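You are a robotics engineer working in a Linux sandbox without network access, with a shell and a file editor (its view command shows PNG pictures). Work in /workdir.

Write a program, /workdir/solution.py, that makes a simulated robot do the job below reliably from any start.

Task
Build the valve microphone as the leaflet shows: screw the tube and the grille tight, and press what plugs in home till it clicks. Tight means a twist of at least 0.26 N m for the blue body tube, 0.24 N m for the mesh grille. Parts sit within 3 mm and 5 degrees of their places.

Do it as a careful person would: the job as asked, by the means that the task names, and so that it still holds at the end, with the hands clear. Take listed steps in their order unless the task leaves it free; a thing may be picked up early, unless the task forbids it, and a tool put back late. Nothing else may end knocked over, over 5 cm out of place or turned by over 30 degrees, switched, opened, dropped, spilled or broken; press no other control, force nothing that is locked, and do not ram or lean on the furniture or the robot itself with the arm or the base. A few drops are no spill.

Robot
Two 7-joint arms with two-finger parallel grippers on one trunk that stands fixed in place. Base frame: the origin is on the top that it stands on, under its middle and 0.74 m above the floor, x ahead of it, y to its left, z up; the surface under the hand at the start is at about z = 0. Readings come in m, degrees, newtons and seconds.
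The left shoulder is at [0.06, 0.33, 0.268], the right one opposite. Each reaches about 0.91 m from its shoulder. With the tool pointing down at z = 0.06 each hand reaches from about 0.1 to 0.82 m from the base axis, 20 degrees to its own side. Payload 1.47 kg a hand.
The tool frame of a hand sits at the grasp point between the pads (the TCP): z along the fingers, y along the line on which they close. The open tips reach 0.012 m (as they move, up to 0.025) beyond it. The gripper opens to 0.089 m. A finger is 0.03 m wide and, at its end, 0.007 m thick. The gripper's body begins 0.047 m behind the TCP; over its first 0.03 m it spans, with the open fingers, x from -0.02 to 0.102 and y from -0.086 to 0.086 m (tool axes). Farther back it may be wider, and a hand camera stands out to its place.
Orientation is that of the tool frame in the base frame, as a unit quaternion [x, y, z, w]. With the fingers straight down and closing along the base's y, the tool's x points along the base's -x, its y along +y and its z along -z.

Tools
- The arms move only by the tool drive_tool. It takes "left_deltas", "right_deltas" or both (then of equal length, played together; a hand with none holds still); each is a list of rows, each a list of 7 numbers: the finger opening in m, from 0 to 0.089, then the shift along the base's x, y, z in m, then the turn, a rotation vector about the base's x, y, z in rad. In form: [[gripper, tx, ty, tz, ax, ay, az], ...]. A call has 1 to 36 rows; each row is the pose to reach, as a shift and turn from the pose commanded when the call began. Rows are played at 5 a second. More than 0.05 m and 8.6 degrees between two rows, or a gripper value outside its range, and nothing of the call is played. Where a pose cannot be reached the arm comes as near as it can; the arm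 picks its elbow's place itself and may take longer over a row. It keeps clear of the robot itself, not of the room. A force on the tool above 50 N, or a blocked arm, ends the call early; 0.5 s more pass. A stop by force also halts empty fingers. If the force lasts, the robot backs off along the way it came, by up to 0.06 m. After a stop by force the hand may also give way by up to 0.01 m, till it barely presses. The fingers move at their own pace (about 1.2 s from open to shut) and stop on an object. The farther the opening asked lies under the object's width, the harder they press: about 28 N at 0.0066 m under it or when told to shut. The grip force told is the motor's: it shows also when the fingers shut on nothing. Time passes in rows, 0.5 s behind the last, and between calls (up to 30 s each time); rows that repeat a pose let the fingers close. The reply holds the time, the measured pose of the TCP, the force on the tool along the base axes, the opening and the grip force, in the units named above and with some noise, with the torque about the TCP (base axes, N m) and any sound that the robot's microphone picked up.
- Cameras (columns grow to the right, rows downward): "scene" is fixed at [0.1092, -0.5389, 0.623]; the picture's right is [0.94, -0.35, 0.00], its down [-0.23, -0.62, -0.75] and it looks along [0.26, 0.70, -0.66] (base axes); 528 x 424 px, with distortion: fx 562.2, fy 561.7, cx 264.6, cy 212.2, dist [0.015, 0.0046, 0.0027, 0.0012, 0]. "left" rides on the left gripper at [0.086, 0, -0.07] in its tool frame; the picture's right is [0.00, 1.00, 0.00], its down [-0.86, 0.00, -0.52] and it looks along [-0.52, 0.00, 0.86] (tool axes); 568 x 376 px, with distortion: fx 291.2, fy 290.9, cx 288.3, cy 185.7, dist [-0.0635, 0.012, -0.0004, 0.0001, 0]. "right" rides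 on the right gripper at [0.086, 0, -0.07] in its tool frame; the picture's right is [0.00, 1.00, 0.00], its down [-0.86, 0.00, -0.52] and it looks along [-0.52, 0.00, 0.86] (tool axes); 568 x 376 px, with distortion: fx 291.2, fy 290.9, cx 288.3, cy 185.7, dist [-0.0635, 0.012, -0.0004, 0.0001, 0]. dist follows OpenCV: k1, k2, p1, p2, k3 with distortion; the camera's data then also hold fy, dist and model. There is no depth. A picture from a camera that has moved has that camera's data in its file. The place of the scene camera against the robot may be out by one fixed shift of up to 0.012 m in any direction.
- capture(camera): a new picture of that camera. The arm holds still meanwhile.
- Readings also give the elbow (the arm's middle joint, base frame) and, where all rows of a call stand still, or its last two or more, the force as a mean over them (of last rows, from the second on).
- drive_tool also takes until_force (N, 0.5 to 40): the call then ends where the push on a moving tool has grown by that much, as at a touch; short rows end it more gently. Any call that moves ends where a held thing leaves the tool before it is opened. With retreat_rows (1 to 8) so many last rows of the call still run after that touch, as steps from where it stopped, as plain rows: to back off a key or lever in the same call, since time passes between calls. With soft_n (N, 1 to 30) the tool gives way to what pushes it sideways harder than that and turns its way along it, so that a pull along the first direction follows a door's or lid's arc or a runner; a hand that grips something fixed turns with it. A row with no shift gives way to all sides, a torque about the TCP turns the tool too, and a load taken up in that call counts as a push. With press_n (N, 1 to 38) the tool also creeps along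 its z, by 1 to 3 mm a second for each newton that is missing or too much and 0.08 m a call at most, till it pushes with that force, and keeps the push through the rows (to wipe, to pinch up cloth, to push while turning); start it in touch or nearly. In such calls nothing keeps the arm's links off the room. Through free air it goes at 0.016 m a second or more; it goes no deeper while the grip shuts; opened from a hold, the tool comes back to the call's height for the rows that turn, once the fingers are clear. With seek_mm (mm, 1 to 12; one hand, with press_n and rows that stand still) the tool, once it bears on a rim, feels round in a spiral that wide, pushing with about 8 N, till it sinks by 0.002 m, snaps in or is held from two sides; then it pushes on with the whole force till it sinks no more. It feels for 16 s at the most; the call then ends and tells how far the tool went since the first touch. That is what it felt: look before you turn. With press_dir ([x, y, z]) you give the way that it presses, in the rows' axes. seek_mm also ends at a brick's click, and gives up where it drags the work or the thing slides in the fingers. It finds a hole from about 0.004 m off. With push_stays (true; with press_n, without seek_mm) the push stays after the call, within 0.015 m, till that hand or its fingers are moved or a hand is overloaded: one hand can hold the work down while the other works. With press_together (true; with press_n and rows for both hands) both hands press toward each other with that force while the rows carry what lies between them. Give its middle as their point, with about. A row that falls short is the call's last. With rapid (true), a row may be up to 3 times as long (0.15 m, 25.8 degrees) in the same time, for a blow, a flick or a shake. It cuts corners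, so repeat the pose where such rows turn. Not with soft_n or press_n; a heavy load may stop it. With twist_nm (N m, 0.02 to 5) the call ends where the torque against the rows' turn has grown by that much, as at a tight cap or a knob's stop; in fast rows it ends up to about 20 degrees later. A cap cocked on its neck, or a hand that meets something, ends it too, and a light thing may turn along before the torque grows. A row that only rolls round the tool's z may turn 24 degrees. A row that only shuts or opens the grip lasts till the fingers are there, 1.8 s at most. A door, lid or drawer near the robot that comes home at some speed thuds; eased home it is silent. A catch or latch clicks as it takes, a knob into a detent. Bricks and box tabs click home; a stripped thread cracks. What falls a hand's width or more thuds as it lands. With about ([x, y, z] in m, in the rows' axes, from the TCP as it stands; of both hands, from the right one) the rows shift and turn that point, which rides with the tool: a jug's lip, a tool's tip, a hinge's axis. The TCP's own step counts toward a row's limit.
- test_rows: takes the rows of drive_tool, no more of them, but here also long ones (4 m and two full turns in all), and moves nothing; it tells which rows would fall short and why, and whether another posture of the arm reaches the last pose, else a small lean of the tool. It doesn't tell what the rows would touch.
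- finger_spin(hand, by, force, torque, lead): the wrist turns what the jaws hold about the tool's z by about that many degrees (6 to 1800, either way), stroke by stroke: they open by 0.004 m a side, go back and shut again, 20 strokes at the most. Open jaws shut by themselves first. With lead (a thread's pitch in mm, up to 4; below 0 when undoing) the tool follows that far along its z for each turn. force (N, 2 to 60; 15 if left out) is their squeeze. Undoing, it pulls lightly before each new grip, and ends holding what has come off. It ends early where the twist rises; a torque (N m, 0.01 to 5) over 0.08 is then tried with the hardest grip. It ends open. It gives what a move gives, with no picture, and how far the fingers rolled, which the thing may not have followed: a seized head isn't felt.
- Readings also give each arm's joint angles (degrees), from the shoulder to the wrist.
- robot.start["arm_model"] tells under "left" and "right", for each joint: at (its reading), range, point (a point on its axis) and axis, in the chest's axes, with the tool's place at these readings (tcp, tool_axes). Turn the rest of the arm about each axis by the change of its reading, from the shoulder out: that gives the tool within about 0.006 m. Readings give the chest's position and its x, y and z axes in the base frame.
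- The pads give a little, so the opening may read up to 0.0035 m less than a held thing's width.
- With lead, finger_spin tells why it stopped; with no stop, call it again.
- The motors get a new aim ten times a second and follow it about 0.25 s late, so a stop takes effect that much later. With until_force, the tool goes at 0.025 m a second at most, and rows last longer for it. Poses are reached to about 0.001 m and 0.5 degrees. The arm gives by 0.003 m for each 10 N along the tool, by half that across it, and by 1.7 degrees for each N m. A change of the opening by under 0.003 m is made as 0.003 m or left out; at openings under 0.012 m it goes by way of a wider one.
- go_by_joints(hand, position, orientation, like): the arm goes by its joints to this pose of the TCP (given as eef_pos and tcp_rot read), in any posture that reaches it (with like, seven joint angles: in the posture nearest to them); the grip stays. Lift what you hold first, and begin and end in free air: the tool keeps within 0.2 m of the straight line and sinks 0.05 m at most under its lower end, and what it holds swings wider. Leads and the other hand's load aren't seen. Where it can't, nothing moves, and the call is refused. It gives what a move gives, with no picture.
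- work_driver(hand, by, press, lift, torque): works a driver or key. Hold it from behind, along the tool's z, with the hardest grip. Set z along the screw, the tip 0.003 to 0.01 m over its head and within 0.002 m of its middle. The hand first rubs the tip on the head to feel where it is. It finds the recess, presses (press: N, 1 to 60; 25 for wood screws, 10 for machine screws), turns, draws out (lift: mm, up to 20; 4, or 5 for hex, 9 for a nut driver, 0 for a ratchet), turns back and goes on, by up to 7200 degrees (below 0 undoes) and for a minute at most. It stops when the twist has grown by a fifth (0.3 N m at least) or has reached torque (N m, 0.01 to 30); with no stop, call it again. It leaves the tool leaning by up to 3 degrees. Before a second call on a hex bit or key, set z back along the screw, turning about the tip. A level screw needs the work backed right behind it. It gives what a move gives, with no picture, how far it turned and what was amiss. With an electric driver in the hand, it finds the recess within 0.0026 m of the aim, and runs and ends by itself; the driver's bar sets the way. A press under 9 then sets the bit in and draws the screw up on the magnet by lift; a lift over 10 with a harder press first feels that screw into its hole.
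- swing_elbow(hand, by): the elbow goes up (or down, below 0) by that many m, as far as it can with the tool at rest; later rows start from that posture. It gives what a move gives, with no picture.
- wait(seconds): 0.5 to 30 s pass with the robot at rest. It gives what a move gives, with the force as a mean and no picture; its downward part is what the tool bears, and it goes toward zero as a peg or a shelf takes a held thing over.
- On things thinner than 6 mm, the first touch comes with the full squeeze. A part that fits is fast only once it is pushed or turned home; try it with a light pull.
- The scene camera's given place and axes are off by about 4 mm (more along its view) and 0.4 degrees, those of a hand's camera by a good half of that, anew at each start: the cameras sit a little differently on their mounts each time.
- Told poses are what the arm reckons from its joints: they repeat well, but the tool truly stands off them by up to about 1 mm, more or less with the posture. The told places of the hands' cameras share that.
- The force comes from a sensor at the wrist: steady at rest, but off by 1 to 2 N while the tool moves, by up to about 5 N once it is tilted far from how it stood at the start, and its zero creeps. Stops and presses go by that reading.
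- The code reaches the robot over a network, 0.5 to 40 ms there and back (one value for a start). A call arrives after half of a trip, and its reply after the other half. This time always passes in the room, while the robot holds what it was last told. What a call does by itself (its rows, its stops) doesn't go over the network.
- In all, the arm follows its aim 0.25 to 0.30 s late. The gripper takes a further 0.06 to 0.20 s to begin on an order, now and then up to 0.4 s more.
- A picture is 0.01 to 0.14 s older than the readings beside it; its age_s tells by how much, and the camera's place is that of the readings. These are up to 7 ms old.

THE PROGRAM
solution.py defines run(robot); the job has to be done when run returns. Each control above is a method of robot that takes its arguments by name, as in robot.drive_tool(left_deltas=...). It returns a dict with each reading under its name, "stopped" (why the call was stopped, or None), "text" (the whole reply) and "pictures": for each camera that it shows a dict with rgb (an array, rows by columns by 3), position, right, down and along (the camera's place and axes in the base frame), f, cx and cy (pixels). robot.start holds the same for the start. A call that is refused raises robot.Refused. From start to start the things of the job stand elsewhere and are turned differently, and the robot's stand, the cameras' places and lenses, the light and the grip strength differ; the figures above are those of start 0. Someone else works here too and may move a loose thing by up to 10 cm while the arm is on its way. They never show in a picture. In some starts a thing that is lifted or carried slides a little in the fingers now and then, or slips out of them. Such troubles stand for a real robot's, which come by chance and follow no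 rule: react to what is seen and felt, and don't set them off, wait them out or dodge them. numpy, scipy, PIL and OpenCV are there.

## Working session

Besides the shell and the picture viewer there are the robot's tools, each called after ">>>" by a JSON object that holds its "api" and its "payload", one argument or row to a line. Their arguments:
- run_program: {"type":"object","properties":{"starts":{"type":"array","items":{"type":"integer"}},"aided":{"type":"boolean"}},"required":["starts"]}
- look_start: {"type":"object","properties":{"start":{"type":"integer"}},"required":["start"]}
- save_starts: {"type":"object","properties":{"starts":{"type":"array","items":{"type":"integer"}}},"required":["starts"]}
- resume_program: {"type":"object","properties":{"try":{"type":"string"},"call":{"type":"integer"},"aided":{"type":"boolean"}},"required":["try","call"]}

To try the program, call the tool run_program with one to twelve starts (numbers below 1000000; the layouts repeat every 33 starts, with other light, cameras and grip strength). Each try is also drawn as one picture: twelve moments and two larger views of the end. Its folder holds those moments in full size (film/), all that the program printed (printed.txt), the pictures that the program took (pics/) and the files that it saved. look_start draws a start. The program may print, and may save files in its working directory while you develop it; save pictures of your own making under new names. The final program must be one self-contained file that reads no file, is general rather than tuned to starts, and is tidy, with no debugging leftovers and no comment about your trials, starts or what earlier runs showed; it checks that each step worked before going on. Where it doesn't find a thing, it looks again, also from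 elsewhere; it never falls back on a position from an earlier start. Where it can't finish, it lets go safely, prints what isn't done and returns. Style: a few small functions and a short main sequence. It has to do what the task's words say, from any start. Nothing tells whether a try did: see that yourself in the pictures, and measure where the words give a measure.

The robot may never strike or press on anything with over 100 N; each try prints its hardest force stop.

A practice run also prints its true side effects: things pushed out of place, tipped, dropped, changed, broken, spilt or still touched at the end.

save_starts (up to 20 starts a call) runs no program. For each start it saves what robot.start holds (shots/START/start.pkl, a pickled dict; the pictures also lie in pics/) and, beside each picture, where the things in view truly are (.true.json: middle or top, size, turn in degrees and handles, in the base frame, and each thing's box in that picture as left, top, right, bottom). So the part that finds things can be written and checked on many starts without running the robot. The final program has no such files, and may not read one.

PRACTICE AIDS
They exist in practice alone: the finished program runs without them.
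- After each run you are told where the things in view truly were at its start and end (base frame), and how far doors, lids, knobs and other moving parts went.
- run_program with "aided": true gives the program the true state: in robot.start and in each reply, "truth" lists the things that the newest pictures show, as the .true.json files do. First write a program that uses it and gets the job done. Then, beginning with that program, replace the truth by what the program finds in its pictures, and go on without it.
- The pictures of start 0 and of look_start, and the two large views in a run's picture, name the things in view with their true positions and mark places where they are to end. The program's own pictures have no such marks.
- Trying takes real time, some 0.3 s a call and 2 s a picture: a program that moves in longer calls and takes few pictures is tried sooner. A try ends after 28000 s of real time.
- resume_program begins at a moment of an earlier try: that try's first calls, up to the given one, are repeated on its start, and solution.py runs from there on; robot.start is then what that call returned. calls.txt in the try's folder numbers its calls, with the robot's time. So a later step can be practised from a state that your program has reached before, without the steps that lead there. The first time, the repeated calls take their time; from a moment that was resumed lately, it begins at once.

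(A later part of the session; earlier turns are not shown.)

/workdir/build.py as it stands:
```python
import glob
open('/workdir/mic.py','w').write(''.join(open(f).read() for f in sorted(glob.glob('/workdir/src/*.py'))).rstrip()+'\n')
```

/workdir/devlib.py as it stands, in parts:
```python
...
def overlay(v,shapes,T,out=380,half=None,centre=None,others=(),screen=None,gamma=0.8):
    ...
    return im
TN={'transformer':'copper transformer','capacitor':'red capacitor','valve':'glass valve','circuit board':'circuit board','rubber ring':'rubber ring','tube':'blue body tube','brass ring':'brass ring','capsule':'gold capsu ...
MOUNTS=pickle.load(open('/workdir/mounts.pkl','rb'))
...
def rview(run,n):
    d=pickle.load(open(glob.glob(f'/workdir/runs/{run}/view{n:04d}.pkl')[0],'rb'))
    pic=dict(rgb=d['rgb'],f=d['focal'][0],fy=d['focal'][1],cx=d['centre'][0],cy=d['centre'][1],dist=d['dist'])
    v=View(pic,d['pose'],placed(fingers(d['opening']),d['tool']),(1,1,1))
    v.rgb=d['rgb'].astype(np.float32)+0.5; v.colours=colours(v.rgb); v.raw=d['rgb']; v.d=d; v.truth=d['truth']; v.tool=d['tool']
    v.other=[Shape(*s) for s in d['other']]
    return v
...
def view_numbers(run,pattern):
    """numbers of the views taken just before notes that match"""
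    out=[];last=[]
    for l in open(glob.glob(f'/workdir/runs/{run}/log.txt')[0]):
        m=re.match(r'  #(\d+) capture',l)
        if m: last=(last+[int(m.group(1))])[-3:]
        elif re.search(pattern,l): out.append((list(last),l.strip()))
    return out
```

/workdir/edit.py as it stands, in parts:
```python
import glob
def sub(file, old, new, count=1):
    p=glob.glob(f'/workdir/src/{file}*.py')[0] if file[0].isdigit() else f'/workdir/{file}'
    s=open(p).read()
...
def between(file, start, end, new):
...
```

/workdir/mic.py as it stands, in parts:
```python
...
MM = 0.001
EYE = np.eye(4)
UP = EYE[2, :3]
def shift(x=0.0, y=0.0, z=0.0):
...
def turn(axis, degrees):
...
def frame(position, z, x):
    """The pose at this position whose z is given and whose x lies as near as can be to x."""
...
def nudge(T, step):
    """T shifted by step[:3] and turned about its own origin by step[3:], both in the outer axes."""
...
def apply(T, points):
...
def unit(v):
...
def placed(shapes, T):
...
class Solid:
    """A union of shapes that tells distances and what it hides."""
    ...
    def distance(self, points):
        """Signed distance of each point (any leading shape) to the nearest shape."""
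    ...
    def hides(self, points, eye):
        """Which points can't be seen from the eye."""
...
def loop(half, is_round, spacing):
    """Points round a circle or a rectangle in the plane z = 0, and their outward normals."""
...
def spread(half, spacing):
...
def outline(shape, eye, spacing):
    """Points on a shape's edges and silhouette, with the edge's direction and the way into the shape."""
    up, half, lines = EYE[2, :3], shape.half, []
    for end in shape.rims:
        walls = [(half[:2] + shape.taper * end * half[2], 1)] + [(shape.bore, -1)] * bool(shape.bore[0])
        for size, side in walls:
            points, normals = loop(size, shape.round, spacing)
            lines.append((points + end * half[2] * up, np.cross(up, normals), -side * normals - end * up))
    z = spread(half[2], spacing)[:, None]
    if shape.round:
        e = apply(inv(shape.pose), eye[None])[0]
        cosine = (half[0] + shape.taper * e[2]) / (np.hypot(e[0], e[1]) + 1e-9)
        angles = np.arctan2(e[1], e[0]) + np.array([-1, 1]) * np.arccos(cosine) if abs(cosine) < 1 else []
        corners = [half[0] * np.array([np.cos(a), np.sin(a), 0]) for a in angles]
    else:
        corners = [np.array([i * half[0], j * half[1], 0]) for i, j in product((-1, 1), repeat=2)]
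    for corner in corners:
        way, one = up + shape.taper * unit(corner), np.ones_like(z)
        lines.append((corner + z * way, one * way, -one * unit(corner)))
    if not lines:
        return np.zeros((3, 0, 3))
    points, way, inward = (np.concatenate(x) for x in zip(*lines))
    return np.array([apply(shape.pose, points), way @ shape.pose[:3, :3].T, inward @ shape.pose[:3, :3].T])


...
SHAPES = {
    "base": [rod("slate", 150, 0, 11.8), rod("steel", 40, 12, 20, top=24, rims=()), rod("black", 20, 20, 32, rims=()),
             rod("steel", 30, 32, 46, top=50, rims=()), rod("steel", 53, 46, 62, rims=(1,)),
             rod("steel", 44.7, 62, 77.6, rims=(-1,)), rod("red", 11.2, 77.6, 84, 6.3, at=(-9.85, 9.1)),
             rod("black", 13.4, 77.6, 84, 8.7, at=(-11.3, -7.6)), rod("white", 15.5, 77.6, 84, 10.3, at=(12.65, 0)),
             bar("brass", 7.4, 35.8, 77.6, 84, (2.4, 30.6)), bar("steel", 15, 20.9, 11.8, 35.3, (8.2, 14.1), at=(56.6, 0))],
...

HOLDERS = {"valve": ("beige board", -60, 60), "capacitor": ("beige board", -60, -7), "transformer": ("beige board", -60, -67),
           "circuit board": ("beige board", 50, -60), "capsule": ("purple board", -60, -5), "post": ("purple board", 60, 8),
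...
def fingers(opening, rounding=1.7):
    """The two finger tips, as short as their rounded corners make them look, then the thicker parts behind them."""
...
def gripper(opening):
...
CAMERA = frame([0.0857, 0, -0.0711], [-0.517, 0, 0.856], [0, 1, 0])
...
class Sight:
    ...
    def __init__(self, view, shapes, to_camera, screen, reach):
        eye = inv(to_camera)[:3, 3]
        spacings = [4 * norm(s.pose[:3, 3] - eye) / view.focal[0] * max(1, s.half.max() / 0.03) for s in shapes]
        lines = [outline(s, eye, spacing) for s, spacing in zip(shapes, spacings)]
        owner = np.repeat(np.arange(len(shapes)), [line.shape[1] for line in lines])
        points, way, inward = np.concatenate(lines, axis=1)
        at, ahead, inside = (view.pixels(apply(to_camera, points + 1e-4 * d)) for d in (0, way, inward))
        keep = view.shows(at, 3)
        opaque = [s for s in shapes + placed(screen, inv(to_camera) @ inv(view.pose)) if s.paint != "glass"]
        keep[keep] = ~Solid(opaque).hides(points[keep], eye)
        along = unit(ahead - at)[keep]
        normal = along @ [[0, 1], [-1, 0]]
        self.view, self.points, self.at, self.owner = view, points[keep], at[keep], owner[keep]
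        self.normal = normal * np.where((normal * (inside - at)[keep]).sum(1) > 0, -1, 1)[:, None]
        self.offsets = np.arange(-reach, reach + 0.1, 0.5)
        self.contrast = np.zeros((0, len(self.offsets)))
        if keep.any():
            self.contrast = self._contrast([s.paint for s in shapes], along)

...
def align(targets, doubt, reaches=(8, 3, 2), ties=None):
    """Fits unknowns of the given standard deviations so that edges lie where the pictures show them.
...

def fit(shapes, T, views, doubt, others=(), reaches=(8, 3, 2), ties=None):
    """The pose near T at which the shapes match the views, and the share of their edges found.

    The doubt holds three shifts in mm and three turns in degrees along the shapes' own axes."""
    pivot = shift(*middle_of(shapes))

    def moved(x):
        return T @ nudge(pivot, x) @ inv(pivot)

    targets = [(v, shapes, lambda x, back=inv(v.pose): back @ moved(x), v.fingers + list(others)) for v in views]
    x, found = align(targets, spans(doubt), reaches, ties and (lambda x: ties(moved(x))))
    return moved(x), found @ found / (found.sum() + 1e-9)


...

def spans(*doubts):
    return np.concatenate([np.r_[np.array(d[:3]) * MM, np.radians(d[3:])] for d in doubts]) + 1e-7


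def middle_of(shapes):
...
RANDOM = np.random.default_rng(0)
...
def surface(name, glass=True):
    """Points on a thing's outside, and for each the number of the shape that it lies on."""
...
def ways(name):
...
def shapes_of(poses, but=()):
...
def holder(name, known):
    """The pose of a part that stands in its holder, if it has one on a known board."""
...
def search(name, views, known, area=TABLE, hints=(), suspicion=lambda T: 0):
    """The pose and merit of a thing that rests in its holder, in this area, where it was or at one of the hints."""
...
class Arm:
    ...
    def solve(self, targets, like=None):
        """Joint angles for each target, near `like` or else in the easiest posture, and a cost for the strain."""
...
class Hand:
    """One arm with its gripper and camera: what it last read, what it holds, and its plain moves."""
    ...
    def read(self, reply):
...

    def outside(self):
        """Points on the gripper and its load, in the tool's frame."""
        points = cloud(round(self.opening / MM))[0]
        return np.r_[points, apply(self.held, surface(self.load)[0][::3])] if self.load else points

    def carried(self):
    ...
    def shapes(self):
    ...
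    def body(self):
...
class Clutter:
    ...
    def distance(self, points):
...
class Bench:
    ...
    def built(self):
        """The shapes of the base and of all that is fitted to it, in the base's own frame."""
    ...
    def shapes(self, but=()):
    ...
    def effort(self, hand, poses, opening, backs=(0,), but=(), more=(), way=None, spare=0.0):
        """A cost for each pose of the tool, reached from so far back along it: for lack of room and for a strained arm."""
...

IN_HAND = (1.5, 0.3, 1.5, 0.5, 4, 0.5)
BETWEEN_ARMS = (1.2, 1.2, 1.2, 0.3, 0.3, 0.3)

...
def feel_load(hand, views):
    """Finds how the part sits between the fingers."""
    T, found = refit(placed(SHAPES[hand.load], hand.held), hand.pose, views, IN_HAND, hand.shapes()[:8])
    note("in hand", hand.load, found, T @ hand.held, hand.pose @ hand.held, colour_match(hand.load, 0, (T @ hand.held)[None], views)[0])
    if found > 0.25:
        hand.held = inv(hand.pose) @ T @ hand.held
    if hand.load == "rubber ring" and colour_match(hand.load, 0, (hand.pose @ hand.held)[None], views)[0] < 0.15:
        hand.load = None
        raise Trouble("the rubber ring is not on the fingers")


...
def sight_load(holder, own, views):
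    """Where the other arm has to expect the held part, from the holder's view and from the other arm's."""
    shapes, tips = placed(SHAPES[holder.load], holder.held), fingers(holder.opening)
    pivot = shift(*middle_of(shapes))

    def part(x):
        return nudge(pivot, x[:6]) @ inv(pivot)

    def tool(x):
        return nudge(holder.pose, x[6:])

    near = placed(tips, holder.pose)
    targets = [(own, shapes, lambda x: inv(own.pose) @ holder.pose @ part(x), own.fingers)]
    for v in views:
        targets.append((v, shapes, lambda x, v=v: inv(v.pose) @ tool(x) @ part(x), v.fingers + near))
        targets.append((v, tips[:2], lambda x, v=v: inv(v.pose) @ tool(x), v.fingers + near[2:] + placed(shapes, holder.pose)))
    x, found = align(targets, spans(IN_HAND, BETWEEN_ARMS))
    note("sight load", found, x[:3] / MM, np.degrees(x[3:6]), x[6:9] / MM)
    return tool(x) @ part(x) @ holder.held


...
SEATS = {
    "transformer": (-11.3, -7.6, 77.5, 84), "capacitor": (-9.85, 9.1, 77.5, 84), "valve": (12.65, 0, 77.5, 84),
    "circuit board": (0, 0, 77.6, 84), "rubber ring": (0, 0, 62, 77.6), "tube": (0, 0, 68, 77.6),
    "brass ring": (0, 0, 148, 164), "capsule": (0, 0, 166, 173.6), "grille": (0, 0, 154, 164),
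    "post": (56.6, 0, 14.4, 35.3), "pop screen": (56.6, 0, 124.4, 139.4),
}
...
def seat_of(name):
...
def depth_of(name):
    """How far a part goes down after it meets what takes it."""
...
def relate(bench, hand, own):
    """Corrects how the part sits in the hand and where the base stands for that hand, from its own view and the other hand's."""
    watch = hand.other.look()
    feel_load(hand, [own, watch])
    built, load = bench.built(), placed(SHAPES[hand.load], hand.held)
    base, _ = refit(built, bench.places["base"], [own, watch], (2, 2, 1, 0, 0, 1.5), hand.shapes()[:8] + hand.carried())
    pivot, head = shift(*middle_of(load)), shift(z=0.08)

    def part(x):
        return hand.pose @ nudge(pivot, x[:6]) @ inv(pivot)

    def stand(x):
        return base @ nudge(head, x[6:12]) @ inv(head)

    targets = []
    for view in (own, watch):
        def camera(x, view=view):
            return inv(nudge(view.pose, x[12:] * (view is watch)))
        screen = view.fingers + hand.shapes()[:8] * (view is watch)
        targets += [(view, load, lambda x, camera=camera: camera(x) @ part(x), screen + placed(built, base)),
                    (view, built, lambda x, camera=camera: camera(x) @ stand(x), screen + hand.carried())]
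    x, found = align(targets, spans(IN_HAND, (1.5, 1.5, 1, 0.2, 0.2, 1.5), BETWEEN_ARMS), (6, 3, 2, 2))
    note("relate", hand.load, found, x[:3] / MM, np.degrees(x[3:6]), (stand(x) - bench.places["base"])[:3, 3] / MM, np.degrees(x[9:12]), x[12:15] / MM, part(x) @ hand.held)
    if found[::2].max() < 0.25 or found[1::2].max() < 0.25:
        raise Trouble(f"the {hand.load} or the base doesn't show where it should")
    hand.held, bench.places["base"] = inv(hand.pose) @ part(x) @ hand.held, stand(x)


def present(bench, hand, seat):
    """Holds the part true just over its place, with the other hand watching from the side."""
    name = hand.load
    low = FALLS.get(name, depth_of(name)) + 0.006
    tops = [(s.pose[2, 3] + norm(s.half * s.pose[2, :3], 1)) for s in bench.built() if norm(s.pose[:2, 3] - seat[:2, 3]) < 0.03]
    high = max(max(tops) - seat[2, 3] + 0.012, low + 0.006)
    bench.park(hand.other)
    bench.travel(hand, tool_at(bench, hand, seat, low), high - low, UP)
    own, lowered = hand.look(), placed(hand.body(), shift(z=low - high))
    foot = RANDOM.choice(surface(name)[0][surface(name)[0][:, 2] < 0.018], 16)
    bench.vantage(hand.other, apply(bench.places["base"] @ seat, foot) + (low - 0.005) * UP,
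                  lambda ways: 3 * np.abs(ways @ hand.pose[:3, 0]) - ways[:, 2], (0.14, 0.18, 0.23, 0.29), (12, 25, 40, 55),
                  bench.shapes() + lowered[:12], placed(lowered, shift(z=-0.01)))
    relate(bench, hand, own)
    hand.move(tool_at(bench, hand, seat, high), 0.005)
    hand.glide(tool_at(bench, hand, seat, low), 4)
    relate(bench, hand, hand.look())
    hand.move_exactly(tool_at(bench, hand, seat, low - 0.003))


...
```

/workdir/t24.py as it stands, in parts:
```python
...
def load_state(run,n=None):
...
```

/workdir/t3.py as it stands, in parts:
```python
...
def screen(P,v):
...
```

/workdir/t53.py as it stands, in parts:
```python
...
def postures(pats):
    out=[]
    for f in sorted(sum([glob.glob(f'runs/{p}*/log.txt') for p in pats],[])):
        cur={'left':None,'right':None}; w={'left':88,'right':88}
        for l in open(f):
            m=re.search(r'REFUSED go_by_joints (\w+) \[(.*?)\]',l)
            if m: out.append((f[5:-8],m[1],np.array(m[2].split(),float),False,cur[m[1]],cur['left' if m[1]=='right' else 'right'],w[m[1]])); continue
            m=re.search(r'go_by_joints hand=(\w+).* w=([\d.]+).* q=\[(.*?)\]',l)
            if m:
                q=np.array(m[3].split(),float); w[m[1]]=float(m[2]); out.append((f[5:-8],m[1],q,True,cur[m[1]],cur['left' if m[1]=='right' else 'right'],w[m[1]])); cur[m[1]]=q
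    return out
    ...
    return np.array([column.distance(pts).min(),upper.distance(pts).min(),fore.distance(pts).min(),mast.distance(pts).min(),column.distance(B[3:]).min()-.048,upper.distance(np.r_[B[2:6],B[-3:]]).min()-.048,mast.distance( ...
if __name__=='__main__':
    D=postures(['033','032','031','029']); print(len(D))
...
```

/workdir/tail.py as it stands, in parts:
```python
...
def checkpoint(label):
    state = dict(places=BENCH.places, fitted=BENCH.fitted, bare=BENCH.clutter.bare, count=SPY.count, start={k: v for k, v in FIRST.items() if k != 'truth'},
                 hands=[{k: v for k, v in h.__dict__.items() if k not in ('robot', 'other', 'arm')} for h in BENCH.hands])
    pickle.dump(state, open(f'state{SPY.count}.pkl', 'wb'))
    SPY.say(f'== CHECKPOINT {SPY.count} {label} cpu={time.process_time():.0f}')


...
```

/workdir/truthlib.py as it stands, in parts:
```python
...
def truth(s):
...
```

```bash
cd /workdir && cat > t71.py <<'E'
from devlib import *
import sys, mic
from types import SimpleNamespace as NS
def cases(pat,runs):
    for f in sorted(sum([glob.glob(f'runs/{r}*/log.txt') if not r[-1].isdigit() or '_' not in r else [f'runs/{r}/log.txt'] for r in runs],[])):
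        run=f.split('/')[1]
        for k,(ns,l) in enumerate(view_numbers(run,'^relate '+pat)):
            yield run,k,ns,l
def load_case(run,ns):
    V=[rview(run,n) for n in ns]; watch=V[-1]; own=[v for v in V if v.d['side']!=watch.d['side']][-1]
    d=own.d; name=d['load']; places=watch.d['places']
    fitted={n:inv(places['base'])@places[n] for n in list(SEATS)[:list(SEATS).index(name)] if n in places}
    hand=NS(load=name,held=d['held'],pose=d['tool'],opening=d['opening'],other=NS(look=lambda:watch))
    hand.carried=lambda: placed(SHAPES[name],hand.pose@hand.held)
    hand.shapes=lambda: placed(gripper(hand.opening),hand.pose)+hand.carried()
    bench=NS(places=dict(places),built=lambda: SHAPES['base']+shapes_of(fitted))
    return bench,hand,own,watch
def centre_of(name, T):
    p = surface(name)[0]
    return apply(T, ((p.min(0) + p.max(0)) / 2)[None])[0]
def draw(bench,hand,own,watch,half,out=330):
    T=hand.pose@hand.held; c=apply(T,np.array([[0,0,0.012]]))[0]
    return [overlay(v,SHAPES[hand.load],T,out,half*0.2/norm(v.pose[:3,3]-c),c,screen=v.fingers+hand.shapes()[:8]*(v is watch)+placed(bench.built(),bench.places['base'])) for v in (own,watch)]
if __name__=='__main__':
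    cols=[]; half=float(sys.argv[2])
    for spec in sys.argv[3:]:
        run,k=spec.split(':'); ns,l=view_numbers(run,'^relate '+sys.argv[1])[int(k)]
        bench,hand,own,watch=load_case(run,ns)
        relate(bench,hand,own); T=hand.pose@hand.held; t=watch.truth[TN[hand.load]]
        print(spec,centre_of(hand.load,T)*1000,'tilt %.1f'%np.degrees(np.arccos(T[2,2])),'TRUE',np.array(t['centre'])*1000,t['tilt'])
        cols.append(np.vstack(draw(bench,hand,own,watch,half)))
    cv2.imwrite('v/a.png',np.hstack(cols))
E
export OMP_NUM_THREADS=1; python t71.py capsule 48 034_start1:1 035_start19:0 035_start19:3 035_start19:5
```

```text
034_start1:1 [362.85  65.49 200.28] tilt 0.5 TRUE [363.  66. 201.] 3
035_start19:0 [249.6  215.91 207.85] tilt 1.5 TRUE [251. 216. 207.] 9
035_start19:3 [242.33 218.12 202.05] tilt 2.2 TRUE [243. 218. 201.] 8
035_start19:5 [242.79 217.64 201.99] tilt 0.3 TRUE [244. 217. 201.] 6
```

View /workdir/v/a.png

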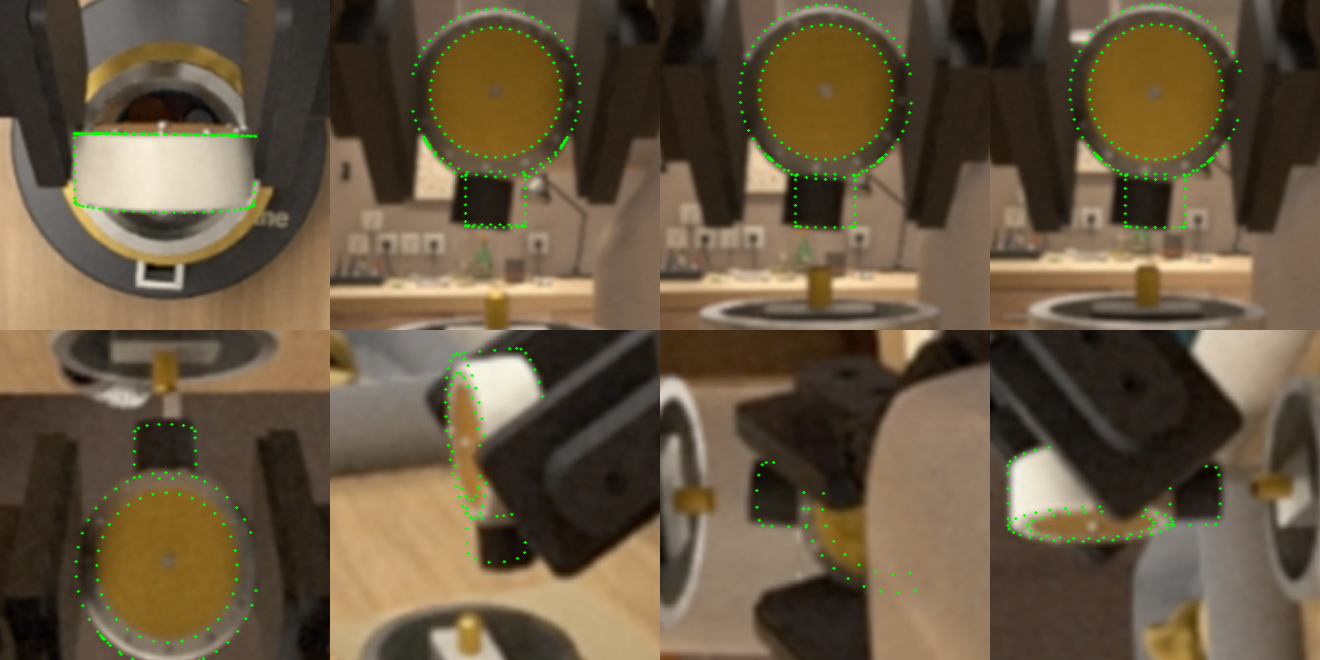

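```bash
cd /workdir && cat t24.py | head -40; cat > t72.py <<'E'
from devlib import *
import t71
# how sideways was the watcher in each relate
import collections
S=collections.defaultdict(list)
for run,k,ns,l in t71.cases('',['034','035']):
    if k%2: continue
    name=[x for x in SEATS if l.startswith('relate '+x)][0]
    ds=[pickle.load(open(f'runs/{run}/view{n:04d}.pkl','rb')) for n in ns[-2:]]
    own,w=ds
    if own['load']!=name: continue
    foot=(own['tool']@own['held'])[:3,3]; ray=unit(foot-w['pose'][:3,3])
    S[name].append((abs(ray@own['tool'][:3,1]),run))
for n,v in S.items(): print(n,' '.join(f'{a:.1f}' for a,r in sorted(v)),[r for a,r in sorted(v) if a<0.35])
E
python t72.py
```

```text
from devlib import *
import sys
def load_state(run,n=None):
    fs=sorted(glob.glob(f'runs/{run}/state*.pkl'),key=lambda f:int(re.search(r'state(\d+)',f).group(1)))
    f=[f for f in fs if n is None or int(re.search(r'state(\d+)',f).group(1))<=n][-1]
    st=pickle.load(open(f,'rb'))
    class R: start=st['start']
    b=Bench(R); b.places,b.fitted,b.clutter.bare=st['places'],st['fitted'],st['bare']; b.clutter.update([],b.shapes())
    for h,d in zip(b.hands,st['hands']): h.__dict__.update(d)
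    return b
if __name__=='__main__':
    b=load_state('018_start5',130); h=b.hands[1]
    q=np.radians([3,23,-4,166,-102,-69,-87])
    B=h.arm.balls(q[None])[0]; tool,P,A=h.arm.chain(q[None])
    print((P[0]*1000).round(0)); print(A[0])
    for p in B:
        d={n:Solid(placed(SHAPES[n],T)).distance(p[None])[0] for n,T in b.poses().items()}
        n=min(d,key=d.get); print((p*1000).round(0),n,round(d[n]*1000))
transformer 0.4 0.8 0.8 0.8 0.8 0.9 0.9 0.9 0.9 0.9 0.9 0.9 0.9 0.9 0.9 1.0 1.0 1.0 1.0 1.0 1.0 1.0 1.0 1.0 1.0 []
capacitor 0.8 0.8 0.8 0.8 0.8 0.8 0.9 0.9 0.9 1.0 1.0 1.0 1.0 1.0 1.0 1.0 1.0 1.0 1.0 1.0 1.0 1.0 []
valve 0.6 0.8 0.8 0.9 0.9 0.9 0.9 1.0 1.0 1.0 1.0 1.0 1.0 1.0 1.0 1.0 1.0 1.0 1.0 1.0 1.0 []
circuit board 0.0 0.3 0.3 0.7 0.9 0.9 0.9 0.9 1.0 1.0 1.0 1.0 1.0 1.0 1.0 1.0 1.0 1.0 1.0 1.0 1.0 ['034_start1', '034_start3', '034_start14']
rubber ring 0.1 0.2 0.7 0.9 0.9 1.0 1.0 1.0 1.0 1.0 1.0 1.0 1.0 1.0 1.0 1.0 1.0 1.0 ['035_start10', '035_start4']
tube 0.4 0.7 0.8 0.8 0.8 0.8 0.9 0.9 0.9 0.9 1.0 1.0 1.0 1.0 1.0 1.0 1.0 1.0 []
brass ring 0.0 0.1 0.1 0.1 0.1 0.1 0.2 0.2 0.4 0.5 0.8 1.0 1.0 1.0 1.0 1.0 1.0 1.0 ['035_start18', '034_start14', '034_start12', '034_start0', '035_start4', '035_start6', '035_start11', '034_start5']
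capsule 0.0 0.0 0.2 0.4 0.5 0.6 0.8 0.8 0.9 0.9 0.9 0.9 0.9 1.0 1.0 1.0 1.0 1.0 1.0 1.0 1.0 ['034_start1', '035_start18', '035_start13']
grille 0.2 0.8 0.8 0.9 0.9 0.9 0.9 1.0 1.0 1.0 1.0 1.0 1.0 1.0 1.0 1.0 1.0 1.0 1.0 1.0 ['034_start12']
post 0.1 0.1 0.2 0.3 0.3 0.4 0.5 0.5 0.5 0.6 0.6 0.7 0.7 0.7 0.7 0.9 0.9 0.9 0.9 0.9 0.9 0.9 0.9 1.0 1.0 ['035_start7', '035_start7', '035_start7', '034_start3', '035_start4']
pop screen 0.3 0.4 0.4 0.4 0.5 0.6 0.7 0.8 0.8 0.8 0.9 0.9 1.0 1.0 1.0 1.0 1.0 ['035_start6']
```

```bash
cd /workdir && cat > t73.py <<'E'
from devlib import *
from t24 import load_state
import mic,sys
# vantage costs by bearing at present()
def probe(run,name):
    L=open(f'runs/{run}/log.txt').read().split('\n')
    i=[k for k,l in enumerate(L) if l.startswith('relate '+name)][0]
    n=int([re.search(r'CHECKPOINT (\d+)',l).group(1) for l in L[:i] if 'CHECKPOINT' in l][-1])
    ns,_=view_numbers(run,'^relate '+name)[0]
    b=load_state(run,n); hand=[h for h in b.hands if h.load][0]; o=hand.other
    d=pickle.load(open(f'runs/{run}/view{ns[-2]:04d}.pkl','rb')); hand.pose=d['tool']
    q=[l for l in L[:i] if 'go_by_joints hand='+hand.side in l][-1]; hand.joints=hand.arm.solve(hand.pose[None],np.radians(np.array(re.search(r'q=\[([^]]*)\]',q).group(1).split(),float)))[0][0]
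    seat=seat_of(name); low=depth_of(name)+0.006; high=(hand.pose@hand.held-b.places['base']@seat)[2,3]
    lowered=placed(hand.body(),shift(z=low-high))
    foot=RANDOM.choice(surface(name)[0][surface(name)[0][:,2]<0.018],16); sights=apply(b.places['base']@seat,foot)+(low-0.005)*UP
    middle=sights.mean(0); more=hand.body()+placed(lowered,shift(z=-0.01)); screen=Solid([s for s in b.shapes()+lowered[:12] if s.paint!='glass'])
    print(run,name,hand.side,'base',b.places['base'][:2,3],'x',hand.pose[:3,0])
    for bearing in range(0,360,20):
        P=list(product((12,25,40,55),(0.14,0.18,0.23,0.29),(0,90,180,270),(0,-18)))
        C=np.array([shift(*middle)@turn('z',bearing)@turn('x',-90-s)@shift(z=-dd)@turn('z',r)@turn('x',a) for s,dd,r,a in P])
        poses,rays=C@inv(CAMERA),middle-C[:,:3,3]
        hid=screen.hides(np.tile(sights,(len(C),1)),np.repeat(C[:,:3,3],len(sights),axis=0)).reshape(len(C),-1).mean(1)
        eff=b.effort(o,poses,o.opening,(0,0.03),more=more,spare=0.02)
        tot=eff+8*hid+10*norm(rays,axis=1)-unit(rays)[:,2]+0.6*poses[:,2,2]; k=tot.argmin()
        if tot[k]<50: print('  b%d side=%.2f tot=%.1f eff=%.1f hid=%.2f'%(bearing,abs(unit(rays)[k]@hand.pose[:3,1]),tot[k],eff[k],hid[k]),P[k])
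for a in sys.argv[1:]: probe(*a.split(':'))
E
export OMP_NUM_THREADS=1; python t73.py 035_start7:post 034_start1:capsule "034_start1:circuit board" 035_start4:post
```

```text
035_start7 post right base [ 0.32 -0.04] x [ 0.12  0.96 -0.25]
  b80 side=0.58 tot=14.0 eff=11.8 hid=0.00 (55, 0.18, 270, 0)
  b100 side=0.74 tot=8.5 eff=6.8 hid=0.00 (40, 0.14, 270, 0)
  b120 side=0.62 tot=4.2 eff=1.1 hid=0.00 (40, 0.29, 180, -18)
  b140 side=0.50 tot=3.3 eff=0.2 hid=0.00 (25, 0.29, 270, -18)
  b160 side=0.22 tot=2.5 eff=0.3 hid=0.00 (12, 0.23, 180, -18)
  b180 side=0.10 tot=2.8 eff=0.3 hid=0.00 (25, 0.23, 90, -18)
  b200 side=0.41 tot=3.4 eff=0.2 hid=0.00 (25, 0.29, 90, 0)
  b220 side=0.66 tot=7.6 eff=5.6 hid=0.00 (25, 0.18, 90, 0)
  b240 side=0.52 tot=6.9 eff=5.1 hid=0.00 (55, 0.14, 0, -18)
  b260 side=0.76 tot=6.9 eff=5.2 hid=0.00 (40, 0.14, 90, -18)
  b280 side=0.73 tot=8.2 eff=6.5 hid=0.00 (40, 0.14, 90, 0)
  b300 side=0.45 tot=14.0 eff=12.2 hid=0.00 (55, 0.14, 90, 0)
034_start1 capsule right base [0.36 0.07] x [-0.01 -0.71  0.71]
  b0 side=0.01 tot=10.8 eff=7.9 hid=0.00 (40, 0.29, 180, 0)
  b20 side=0.27 tot=3.0 eff=0.1 hid=0.00 (40, 0.29, 180, 0)
  b40 side=0.38 tot=3.1 eff=0.0 hid=0.00 (55, 0.29, 180, 0)
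  b60 side=0.67 tot=3.3 eff=1.0 hid=0.00 (40, 0.23, 180, 0)
  b80 side=0.57 tot=4.6 eff=0.0 hid=0.19 (55, 0.29, 180, 0)
  b100 side=0.57 tot=8.8 eff=0.2 hid=0.69 (55, 0.29, 180, 0)
  b120 side=0.79 tot=14.9 eff=4.8 hid=0.88 (25, 0.29, 270, 0)
  b140 side=0.63 tot=6.7 eff=0.7 hid=0.38 (12, 0.29, 270, -18)
  b160 side=0.31 tot=5.3 eff=0.2 hid=0.31 (25, 0.23, 0, -18)
  b180 side=0.00 tot=3.1 eff=0.6 hid=0.00 (12, 0.23, 0, -18)
  b200 side=0.34 tot=5.6 eff=1.1 hid=0.19 (12, 0.29, 90, -18)
  b220 side=0.63 tot=14.6 eff=6.1 hid=0.69 (12, 0.29, 90, 0)
  b240 side=0.85 tot=20.0 eff=12.5 hid=0.56 (12, 0.29, 270, 0)
  b260 side=0.96 tot=13.1 eff=8.7 hid=0.19 (12, 0.29, 180, -18)
034_start1 circuit board left base [0.36 0.06] x [-0.03  0.48  0.87]
  b0 side=0.05 tot=7.4 eff=1.4 hid=0.38 (12, 0.29, 270, -18)
  b20 side=0.23 tot=18.3 eff=7.1 hid=1.00 (40, 0.29, 0, -18)
  b100 side=0.57 tot=8.9 eff=5.8 hid=0.00 (55, 0.29, 180, -18)
  b120 side=0.52 tot=17.8 eff=9.7 hid=0.62 (55, 0.29, 180, 0)
  b140 side=0.40 tot=21.4 eff=12.2 hid=0.75 (55, 0.29, 180, 0)
  b280 side=0.90 tot=14.5 eff=12.0 hid=0.00 (25, 0.23, 270, 0)
  b320 side=0.52 tot=12.4 eff=9.5 hid=0.12 (40, 0.14, 0, 0)
  b340 side=0.38 tot=7.1 eff=3.6 hid=0.25 (12, 0.14, 90, -18)
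035_start4 post left base [0.26 0.18] x [ 0.16 -0.68 -0.72]
  b0 side=0.17 tot=10.0 eff=7.3 hid=0.00 (40, 0.23, 0, -18)
  b20 side=0.11 tot=3.2 eff=0.8 hid=0.00 (25, 0.23, 270, -18)
  b40 side=0.35 tot=3.3 eff=0.2 hid=0.00 (40, 0.29, 270, -18)
  b60 side=0.42 tot=3.1 eff=0.4 hid=0.00 (55, 0.23, 0, -18)
  b80 side=0.71 tot=10.8 eff=0.1 hid=0.94 (40, 0.29, 90, -18)
  b100 side=0.58 tot=13.2 eff=1.9 hid=1.00 (55, 0.29, 90, -18)
  b120 side=0.55 tot=20.0 eff=8.8 hid=1.00 (55, 0.29, 90, -18)
```

```bash
cd /workdir && sed -n 1,128p src/10_geometry.py; cat > t74.py <<'E'
from devlib import *
import t71,sys,collections
# offline relate on saved views: errors in tilt and in the centre against the base
out=[]
part=int(sys.argv[2]); 
for i,(run,k,ns,l) in enumerate(t71.cases(sys.argv[3] if len(sys.argv)>3 else '',['034','035'])):
    if i%2!=part and part<2: continue
    try:
        bench,hand,own,watch=t71.load_case(run,ns); relate(bench,hand,own)
    except Trouble as e: print(run,k,e); continue
    except Exception as e: print(run,k,l[:30],repr(e)[:80]); continue
    T=hand.pose@hand.held; t=watch.truth[TN[hand.load]]; tb=watch.truth['microphone base']
    e=(t71.centre_of(hand.load,T)-bench.places['base'][:3,3]-np.array(t['centre'])+np.array(tb['centre'])*[1,1,0])*1000
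    tilt=np.degrees(np.arccos(min(T[2,2],1))); tt=min(t['tilt'],180-t['tilt'])
    out.append((hand.load,run,l,k,e,tilt,tt))
pickle.dump(out,open(f'/tmp/rel_{sys.argv[1]}_{part}.pkl','wb'))
E
cat > t75.py <<'E'
import pickle,sys,numpy as np,glob
np.set_printoptions(precision=1,suppress=True,linewidth=200)
R={t:sum([pickle.load(open(f,'rb')) for f in sorted(glob.glob(f'/tmp/rel_{t}_*.pkl'))],[]) for t in sys.argv[1:]}
for name in dict.fromkeys(r[0] for r in R[sys.argv[-1]]):
    s=f'{name:14s}'
    for t,rows in R.items():
        rows=[r for r in rows if r[0]==name]; e=np.array([np.hypot(*r[4][:2]) for r in rows]); d=np.array([r[5]-r[6] for r in rows])
        s+=f' | {t}: n={len(rows)} xy rms {np.sqrt((e**2).mean()):.2f} >2:{(e>2).sum():2d} tilt rms {np.sqrt((d**2).mean()):.2f} >2.5:{(abs(d)>2.5).sum():2d}'
    print(s)
E
export OMP_NUM_THREADS=1 OPENBLAS_NUM_THREADS=1; time (python t74.py old 0 & python t74.py old 1; wait); python t75.py old
```

```text
# ---------------------------------------------------------------- geometry

MM = 0.001
EYE = np.eye(4)
UP = EYE[2, :3]


def shift(x=0.0, y=0.0, z=0.0):
    T = np.eye(4)
    T[:3, 3] = x, y, z
    return T


def turn(axis, degrees):
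    T = np.eye(4)
    T[:3, :3] = cv2.Rodrigues(EYE["xyz".index(axis), :3] * np.radians(degrees))[0]
    return T


def frame(position, z, x):
    """The pose at this position whose z is given and whose x lies as near as can be to x."""
    z = unit(z)
    x = unit(x - z * np.dot(x, z))
    T = shift(*position)
    T[:3, :3] = np.c_[x, np.cross(z, x), z]
    return T


def nudge(T, step):
    """T shifted by step[:3] and turned about its own origin by step[3:], both in the outer axes."""
    out = shift(*(T[:3, 3] + step[:3]))
    out[:3, :3] = cv2.Rodrigues(np.array(step[3:], float))[0] @ T[:3, :3]
    return out


def step_between(A, B):
    """The step with which nudge takes A to B."""
    return np.r_[B[:3, 3] - A[:3, 3], Rotation.from_matrix(B[:3, :3] @ A[:3, :3].T).as_rotvec()]


def apply(T, points):
    return points @ np.swapaxes(T[..., :3, :3], -1, -2) + T[..., None, :3, 3]


def unit(v):
    return np.asarray(v) / (norm(v, axis=-1, keepdims=True) + 1e-12)


Shape = namedtuple("Shape", "paint pose half bore round taper rims")


def rod(paint, diameter, z0, z1, bore=0, top=None, at=(0, 0), axes=EYE, rims=(-1, 1)):
    """A cylinder, tube or cone along z, in mm."""
    top = diameter if top is None else top
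    r = (diameter + top) / 4
    return Shape(paint, axes @ shift(*np.r_[at, (z0 + z1) / 2] * MM), np.array([r, r, (z1 - z0) / 2]) * MM,
                 np.array([bore, bore]) * MM / 2, True, (top - diameter) / 2 / (z1 - z0), rims)


def bar(paint, wx, wy, z0, z1, bore=(0, 0), at=(0, 0), axes=EYE, rims=(-1, 1)):
    """A box or a rectangular tube along z, in mm."""
    return Shape(paint, axes @ shift(*np.r_[at, (z0 + z1) / 2] * MM), np.array([wx, wy, z1 - z0]) * MM / 2,
                 np.array(bore) * MM / 2, False, 0.0, rims)


def placed(shapes, T):
    return [s._replace(pose=T @ s.pose) for s in shapes]


class Solid:
    """A union of shapes that tells distances and what it hides."""

    def __init__(self, shapes):
        back = np.array([inv(s.pose) for s in shapes], np.float32)
        self.axes = back[:, :3, :3].transpose(1, 0, 2).reshape(-1, 3)
        self.origin = back[:, :3, 3].T.reshape(-1, 1)
        self.half = np.array([s.half for s in shapes], np.float32).T[..., None]
        self.bore = np.array([s.bore if s.bore[0] else (-1, -1) for s in shapes], np.float32).T[..., None]
        self.round = np.array([[s.round] for s in shapes])
        self.taper = np.array([[s.taper] for s in shapes], np.float32)

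    def distance(self, points):
        """Signed distance of each point (any leading shape) to the nearest shape."""
        flat = points.reshape(-1, 3).astype(np.float32)
        out = np.concatenate([self._distance(flat[i:i + 4000]) for i in range(0, max(len(flat), 1), 4000)])
        return out.reshape(points.shape[:-1])

    def _distance(self, points):
        x, y, z = (self.axes @ points.T + self.origin).reshape(3, len(self.round), -1)
        radius = np.sqrt(x * x + y * y)
        x = np.where(self.round, radius, np.abs(x))
        y = np.where(self.round, 0, np.abs(y))
        dx, dy, dz = x - self.half[0] - self.taper * z, y - self.half[1], np.abs(z) - self.half[2]
        dx = np.maximum(dx, np.minimum(self.bore[0] - x, self.bore[1] - y))
        outside = np.sqrt(np.maximum(dx, 0) ** 2 + np.maximum(dy, 0) ** 2 + np.maximum(dz, 0) ** 2)
        return (outside + np.minimum(np.maximum(np.maximum(dx, dy), dz), 0)).min(0)

    def hides(self, points, eye):
        """Which points can't be seen from the eye."""
        ray, length = unit(eye - points), norm(eye - points, axis=1)
        travel, hidden = np.full(len(points), 0.0004), np.zeros(len(points), bool)
        live = np.arange(len(points))
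        while len(live):
            d = self.distance(points[live] + ray[live] * travel[live, None])
            hidden[live] = d < -0.0001
            travel[live] += np.maximum(d, 0) + 0.0004 + 0.03 * np.minimum(travel, length - travel)[live]
            live = live[~hidden[live] & (travel[live] < length[live] - 0.015)]
        return hidden


def loop(half, is_round, spacing):
    """Points round a circle or a rectangle in the plane z = 0, and their outward normals."""
    if is_round:
        a = np.linspace(0, 2 * np.pi, max(12, int(2 * np.pi * half[0] / spacing)), endpoint=False)
        normals = np.c_[np.cos(a), np.sin(a), 0 * a]
        return normals * half[0], normals
    points, normals = [], []
    for k, sign in product((0, 1), (-1, 1)):
        along = spread(half[1 - k], spacing)[:, None] * EYE[1 - k, :3]
        points.append(along + sign * half[k] * EYE[k, :3])
        normals.append(np.tile(sign * EYE[k, :3], (len(along), 1)))
    return np.concatenate(points), np.concatenate(normals)


def spread(half, spacing):
    n = max(1, round(2 * half / spacing))
    return (np.arange(n) + 0.5) * 2 * half / n - half

transformer    | old: n=50 xy rms 1.00 >2: 2 tilt rms 2.89 >2.5: 6
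capacitor      | old: n=44 xy rms 0.73 >2: 0 tilt rms 0.62 >2.5: 0
valve          | old: n=42 xy rms 0.88 >2: 1 tilt rms 0.69 >2.5: 0
circuit board  | old: n=42 xy rms 1.31 >2: 4 tilt rms 0.92 >2.5: 1
rubber ring    | old: n=36 xy rms 0.80 >2: 0 tilt rms 0.48 >2.5: 0
tube           | old: n=36 xy rms 0.88 >2: 0 tilt rms 0.36 >2.5: 0
brass ring     | old: n=36 xy rms 1.06 >2: 1 tilt rms 0.49 >2.5: 0
capsule        | old: n=42 xy rms 1.17 >2: 1 tilt rms 2.64 >2.5: 8
grille         | old: n=39 xy rms 1.71 >2: 3 tilt rms 21.64 >2.5: 3
post           | old: n=50 xy rms 3.41 >2:15 tilt rms 3.28 >2.5: 6
pop screen     | old: n=34 xy rms 1.18 >2: 3 tilt rms 1.09 >2.5: 2
real	2m58.457s
user	5m50.120s
sys	0m2.428s
```

```bash
cd /workdir && python - <<'E'
from edit import *
sub('10','''def step_between(A, B):''','''def about(pivot, step):
    """The motion that makes this step in the pivot's own axes."""
    return pivot @ nudge(EYE, step) @ inv(pivot)


def step_between(A, B):''')
sub('10','points, normals = loop(size, shape.round, spacing)','points, normals = loop(size, shape.round, spacing * max(1, half[:2].max() / 0.03))')
sub('10','z = spread(half[2], spacing)[:, None]','z = spread(half[2], spacing * max(1, half.max() / 0.03))[:, None]')
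sub('30','''        spacings = [4 * norm(s.pose[:3, 3] - eye) / view.focal[0] * max(1, s.half.max() / 0.03) for s in shapes]
        lines = [outline(s, eye, spacing) for s, spacing in zip(shapes, spacings)]
''','''        lines = [outline(s, eye, 4 * norm(s.pose[:3, 3] - eye) / view.focal[0]) for s in shapes]
''')
between('30','def fit(','def spans(','''def fit(shapes, T, views, doubt, others=(), reaches=(8, 3, 2), ties=None, pivot=None):
    """The pose near T at which the shapes match the views, and the share of their edges found.

    The doubt holds three shifts in mm and three turns in degrees, about the shapes' middle or the pivot."""
    pivot = shift(*middle_of(shapes)) if pivot is None else pivot
    targets = [(v, shapes, lambda x, back=inv(v.pose): back @ T @ about(pivot, x), v.fingers + list(others)) for v in views]
    x, found = align(targets, spans(doubt), reaches, ties and (lambda x: ties(T @ about(pivot, x))))
    return T @ about(pivot, x), found @ found / (found.sum() + 1e-9)


def refit(shapes, T, views, doubt, others=(), pivot=None):
    """Like fit, for a thing that may also have moved by several times the doubt."""
    near = fit(shapes, T, views, doubt, others, pivot=pivot)
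    far = fit(shapes, T, views, np.multiply(doubt, np.where(np.array(doubt) > 1, 4, 1)), others, (26, 12, 6, 3, 2), pivot=pivot)
    return far if far[1] > 1.3 * near[1] + 0.03 else near


''')
sub('50','''    def outside(self):''','''    def slack(self):
        """The pivot between the pads about which the load may shift and turn, and by how many mm and degrees."""
        points = apply(self.held, surface(self.load)[0])
        touch = np.exp(-Solid(fingers(self.opening)[:2]).distance(points).clip(0, 0.02) / MM)
        middle = touch @ points / touch.sum() * [1, 0, 1]
        if self.load in DISCS and abs(self.held[1, 0]) < 0.5:  # held by its rim, it may also roll
            return frame(middle, np.cross(self.held[:3, 0], [0, 1, 0]), self.held[:3, 0]), (1.5, 0.3, 1.5, 4, 4, 0.5)
        return shift(*middle), (1.5, 0.3, 1.5, 0.5, 4, 0.5)

    def outside(self):''')
sub('20','HOLDERS = {','DISCS = ("capsule", "pop screen")\nHOLDERS = {')
sub('70','IN_HAND = (1.5, 0.3, 1.5, 0.5, 4, 0.5)\n','')
sub('70','''    T, found = refit(placed(SHAPES[hand.load], hand.held), hand.pose, views, IN_HAND, hand.shapes()[:8])
''','''    pivot, doubt = hand.slack()
    T, found = refit(placed(SHAPES[hand.load], hand.held), hand.pose, views, doubt, hand.shapes()[:8], pivot)
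''')
sub('70','''    pivot = shift(*middle_of(shapes))

    def part(x):
        return nudge(pivot, x[:6]) @ inv(pivot)
''','''    pivot, doubt = holder.slack()

    def part(x):
        return about(pivot, x[:6])
''')
sub('70','spans(IN_HAND, BETWEEN_ARMS)','spans(doubt, BETWEEN_ARMS)')
sub('80','''    pivot, head = shift(*middle_of(load)), shift(z=0.08)

    def part(x):
        return hand.pose @ nudge(pivot, x[:6]) @ inv(pivot)

    def stand(x):
        return base @ nudge(head, x[6:12]) @ inv(head)
''','''    pivot, doubt = hand.slack()

    def part(x):
        return hand.pose @ about(pivot, x[:6])

    def stand(x):
        return base @ about(shift(z=0.08), x[6:12])
''')
sub('80','spans(IN_HAND, (1.5','spans(doubt, (1.5')
sub('80','lambda ways: 3 * np.abs(ways @ hand.pose[:3, 0]) - ways[:, 2]','lambda ways: 7 * (1 - np.abs(ways @ hand.pose[:3, 1])) ** 2 - ways[:, 2]')
sub('t71.py',"    bench=NS(","    hand.slack=lambda: Hand.slack(hand)\n    bench=NS(")
E
python build.py; export OMP_NUM_THREADS=1 OPENBLAS_NUM_THREADS=1; time (python t74.py new 0 & python t74.py new 1; wait); python t75.py old new
```

```text
transformer    | old: n=50 xy rms 1.00 >2: 2 tilt rms 2.89 >2.5: 6 | new: n=50 xy rms 1.00 >2: 2 tilt rms 2.92 >2.5: 6
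capacitor      | old: n=44 xy rms 0.73 >2: 0 tilt rms 0.62 >2.5: 0 | new: n=44 xy rms 0.73 >2: 0 tilt rms 0.61 >2.5: 0
valve          | old: n=42 xy rms 0.88 >2: 1 tilt rms 0.69 >2.5: 0 | new: n=42 xy rms 0.88 >2: 1 tilt rms 0.82 >2.5: 1
circuit board  | old: n=42 xy rms 1.31 >2: 4 tilt rms 0.92 >2.5: 1 | new: n=42 xy rms 1.28 >2: 4 tilt rms 0.86 >2.5: 1
rubber ring    | old: n=36 xy rms 0.80 >2: 0 tilt rms 0.48 >2.5: 0 | new: n=36 xy rms 0.80 >2: 0 tilt rms 0.49 >2.5: 0
tube           | old: n=36 xy rms 0.88 >2: 0 tilt rms 0.36 >2.5: 0 | new: n=36 xy rms 0.89 >2: 0 tilt rms 0.36 >2.5: 0
brass ring     | old: n=36 xy rms 1.06 >2: 1 tilt rms 0.49 >2.5: 0 | new: n=36 xy rms 1.06 >2: 1 tilt rms 0.48 >2.5: 0
capsule        | old: n=42 xy rms 1.17 >2: 1 tilt rms 2.64 >2.5: 8 | new: n=42 xy rms 1.15 >2: 1 tilt rms 1.30 >2.5: 2
grille         | old: n=39 xy rms 1.71 >2: 3 tilt rms 21.64 >2.5: 3 | new: n=39 xy rms 1.44 >2: 2 tilt rms 21.64 >2.5: 3
post           | old: n=50 xy rms 3.41 >2:15 tilt rms 3.28 >2.5: 6 | new: n=50 xy rms 3.54 >2:14 tilt rms 3.03 >2.5: 7
pop screen     | old: n=34 xy rms 1.18 >2: 3 tilt rms 1.09 >2.5: 2 | new: n=34 xy rms 1.20 >2: 2 tilt rms 0.76 >2.5: 1
real	2m45.033s
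user	5m21.725s
sys	0m1.791s
```

```bash
cd /workdir && cat > t76.py <<'E'
import pickle,sys,numpy as np,glob
np.set_printoptions(precision=1,suppress=True,linewidth=200)
rows=sorted(sum([pickle.load(open(f,'rb')) for f in glob.glob(f'/tmp/rel_{sys.argv[1]}_*.pkl')],[]),key=lambda r:(r[0],r[1],r[3]))
import collections; c=collections.Counter()
for name,run,l,k,e,tilt,tt in rows:
    j=c[name,run]; c[name,run]+=1
    if (np.hypot(*e[:2])>2.2 or abs(tilt-tt)>2.5) and (len(sys.argv)<3 or name==sys.argv[2]): print(name,f'{run}:{j}',e,'tilt %.1f true %d'%(tilt,tt))
E
python t76.py new
```

```text
capsule 034_start1:0 [-0.4 -1.3 -0.9] tilt 4.1 true 1
capsule 035_start13:0 [-0.1  2.4 -0. ] tilt 3.5 true 2
capsule 035_start13:1 [-0.   1.6  0.4] tilt 0.6 true 6
circuit board 034_start0:0 [ 0.3 -2.9  1.3] tilt 0.3 true 1
circuit board 034_start14:1 [0.8 0.6 0. ] tilt 0.2 true 3
circuit board 034_start18:0 [-1.6  2.3  0.4] tilt 0.5 true 0
circuit board 035_start14:2 [ 0.4 -2.5  0.2] tilt 3.4 true 4
circuit board 035_start18:0 [-3.1  1.8  0.7] tilt 0.7 true 1
grille 035_start10:0 [-0.2 -0.9  6.1] tilt 1.2 true 87
grille 035_start10:1 [-1.4 -2.6  0.1] tilt 14.5 true 88
grille 035_start10:2 [-5.  -3.2  2.2] tilt 2.9 true 77
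pop screen 035_start18:0 [ 1.9 -0.7  1.5] tilt 0.1 true 3
pop screen 035_start18:1 [ 2.2 -1.1  2.1] tilt 0.5 true 2
post 035_start19:3 [-0.5  4.9 -8.3] tilt 5.8 true 2
post 035_start19:4 [-0.8  3.4 -8.2] tilt 8.0 true 6
post 035_start19:5 [ -2.4 -10.6   2.3] tilt 5.6 true 7
post 035_start2:0 [-2.6 -9.5 -2.5] tilt 9.6 true 0
post 035_start2:1 [-2.7  3.6 -1.8] tilt 1.7 true 1
post 035_start7:0 [0.9 6.  2.1] tilt 3.8 true 1
post 035_start7:1 [1.7 7.1 1.3] tilt 3.2 true 3
post 035_start7:2 [ 1.4  8.9 -0.5] tilt 1.0 true 13
post 035_start7:3 [0.7 7.4 0.8] tilt 2.0 true 10
post 035_start7:4 [ 0.9  1.3 -4. ] tilt 11.5 true 16
post 035_start7:5 [ 2.6  7.  -3.9] tilt 3.5 true 13
post 035_start7:7 [ 0.   2.4 -1.7] tilt 0.9 true 0
transformer 034_start0:1 [-0.3  0.2  0.3] tilt 1.4 true 4
transformer 034_start19:1 [-0.   1.4 -5.3] tilt 0.3 true 5
transformer 034_start19:4 [ 0.1  0.8 -1.6] tilt 2.8 true 9
transformer 034_start19:5 [ 0.5  0.5 -2.3] tilt 1.8 true 12
transformer 034_start19:6 [ 0.7  1.  -1. ] tilt 0.2 true 14
transformer 035_start7:0 [1.2 1.1 0.1] tilt 4.1 true 1
valve 034_start14:1 [-0.3 -0.2  0.2] tilt 3.8 true 1
```

```bash
cd /workdir && export OMP_NUM_THREADS=1; sed -i 's/c=apply(T,np.array(\[\[0,0,0.012\]\]))\[0\]/c=apply(T,np.array([[0,0,0.012 if hand.load!="post" else 0.04]]))[0]/' t71.py; python t71.py post 120 035_start19:3 035_start2:0 035_start7:0 035_start7:1
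```

```text
035_start19:3 [189.1  228.32  95.67] tilt 5.8 TRUE [189. 224. 103.] 2
035_start2:0 [275.47 270.88 110.45] tilt 9.6 TRUE [277. 281. 112.] 0
035_start7:0 [322.43  22.6  109.17] tilt 3.8 TRUE [323.  20. 109.] 1
035_start7:1 [323.96  18.39 101.05] tilt 3.2 TRUE [324.  15. 102.] 3
```

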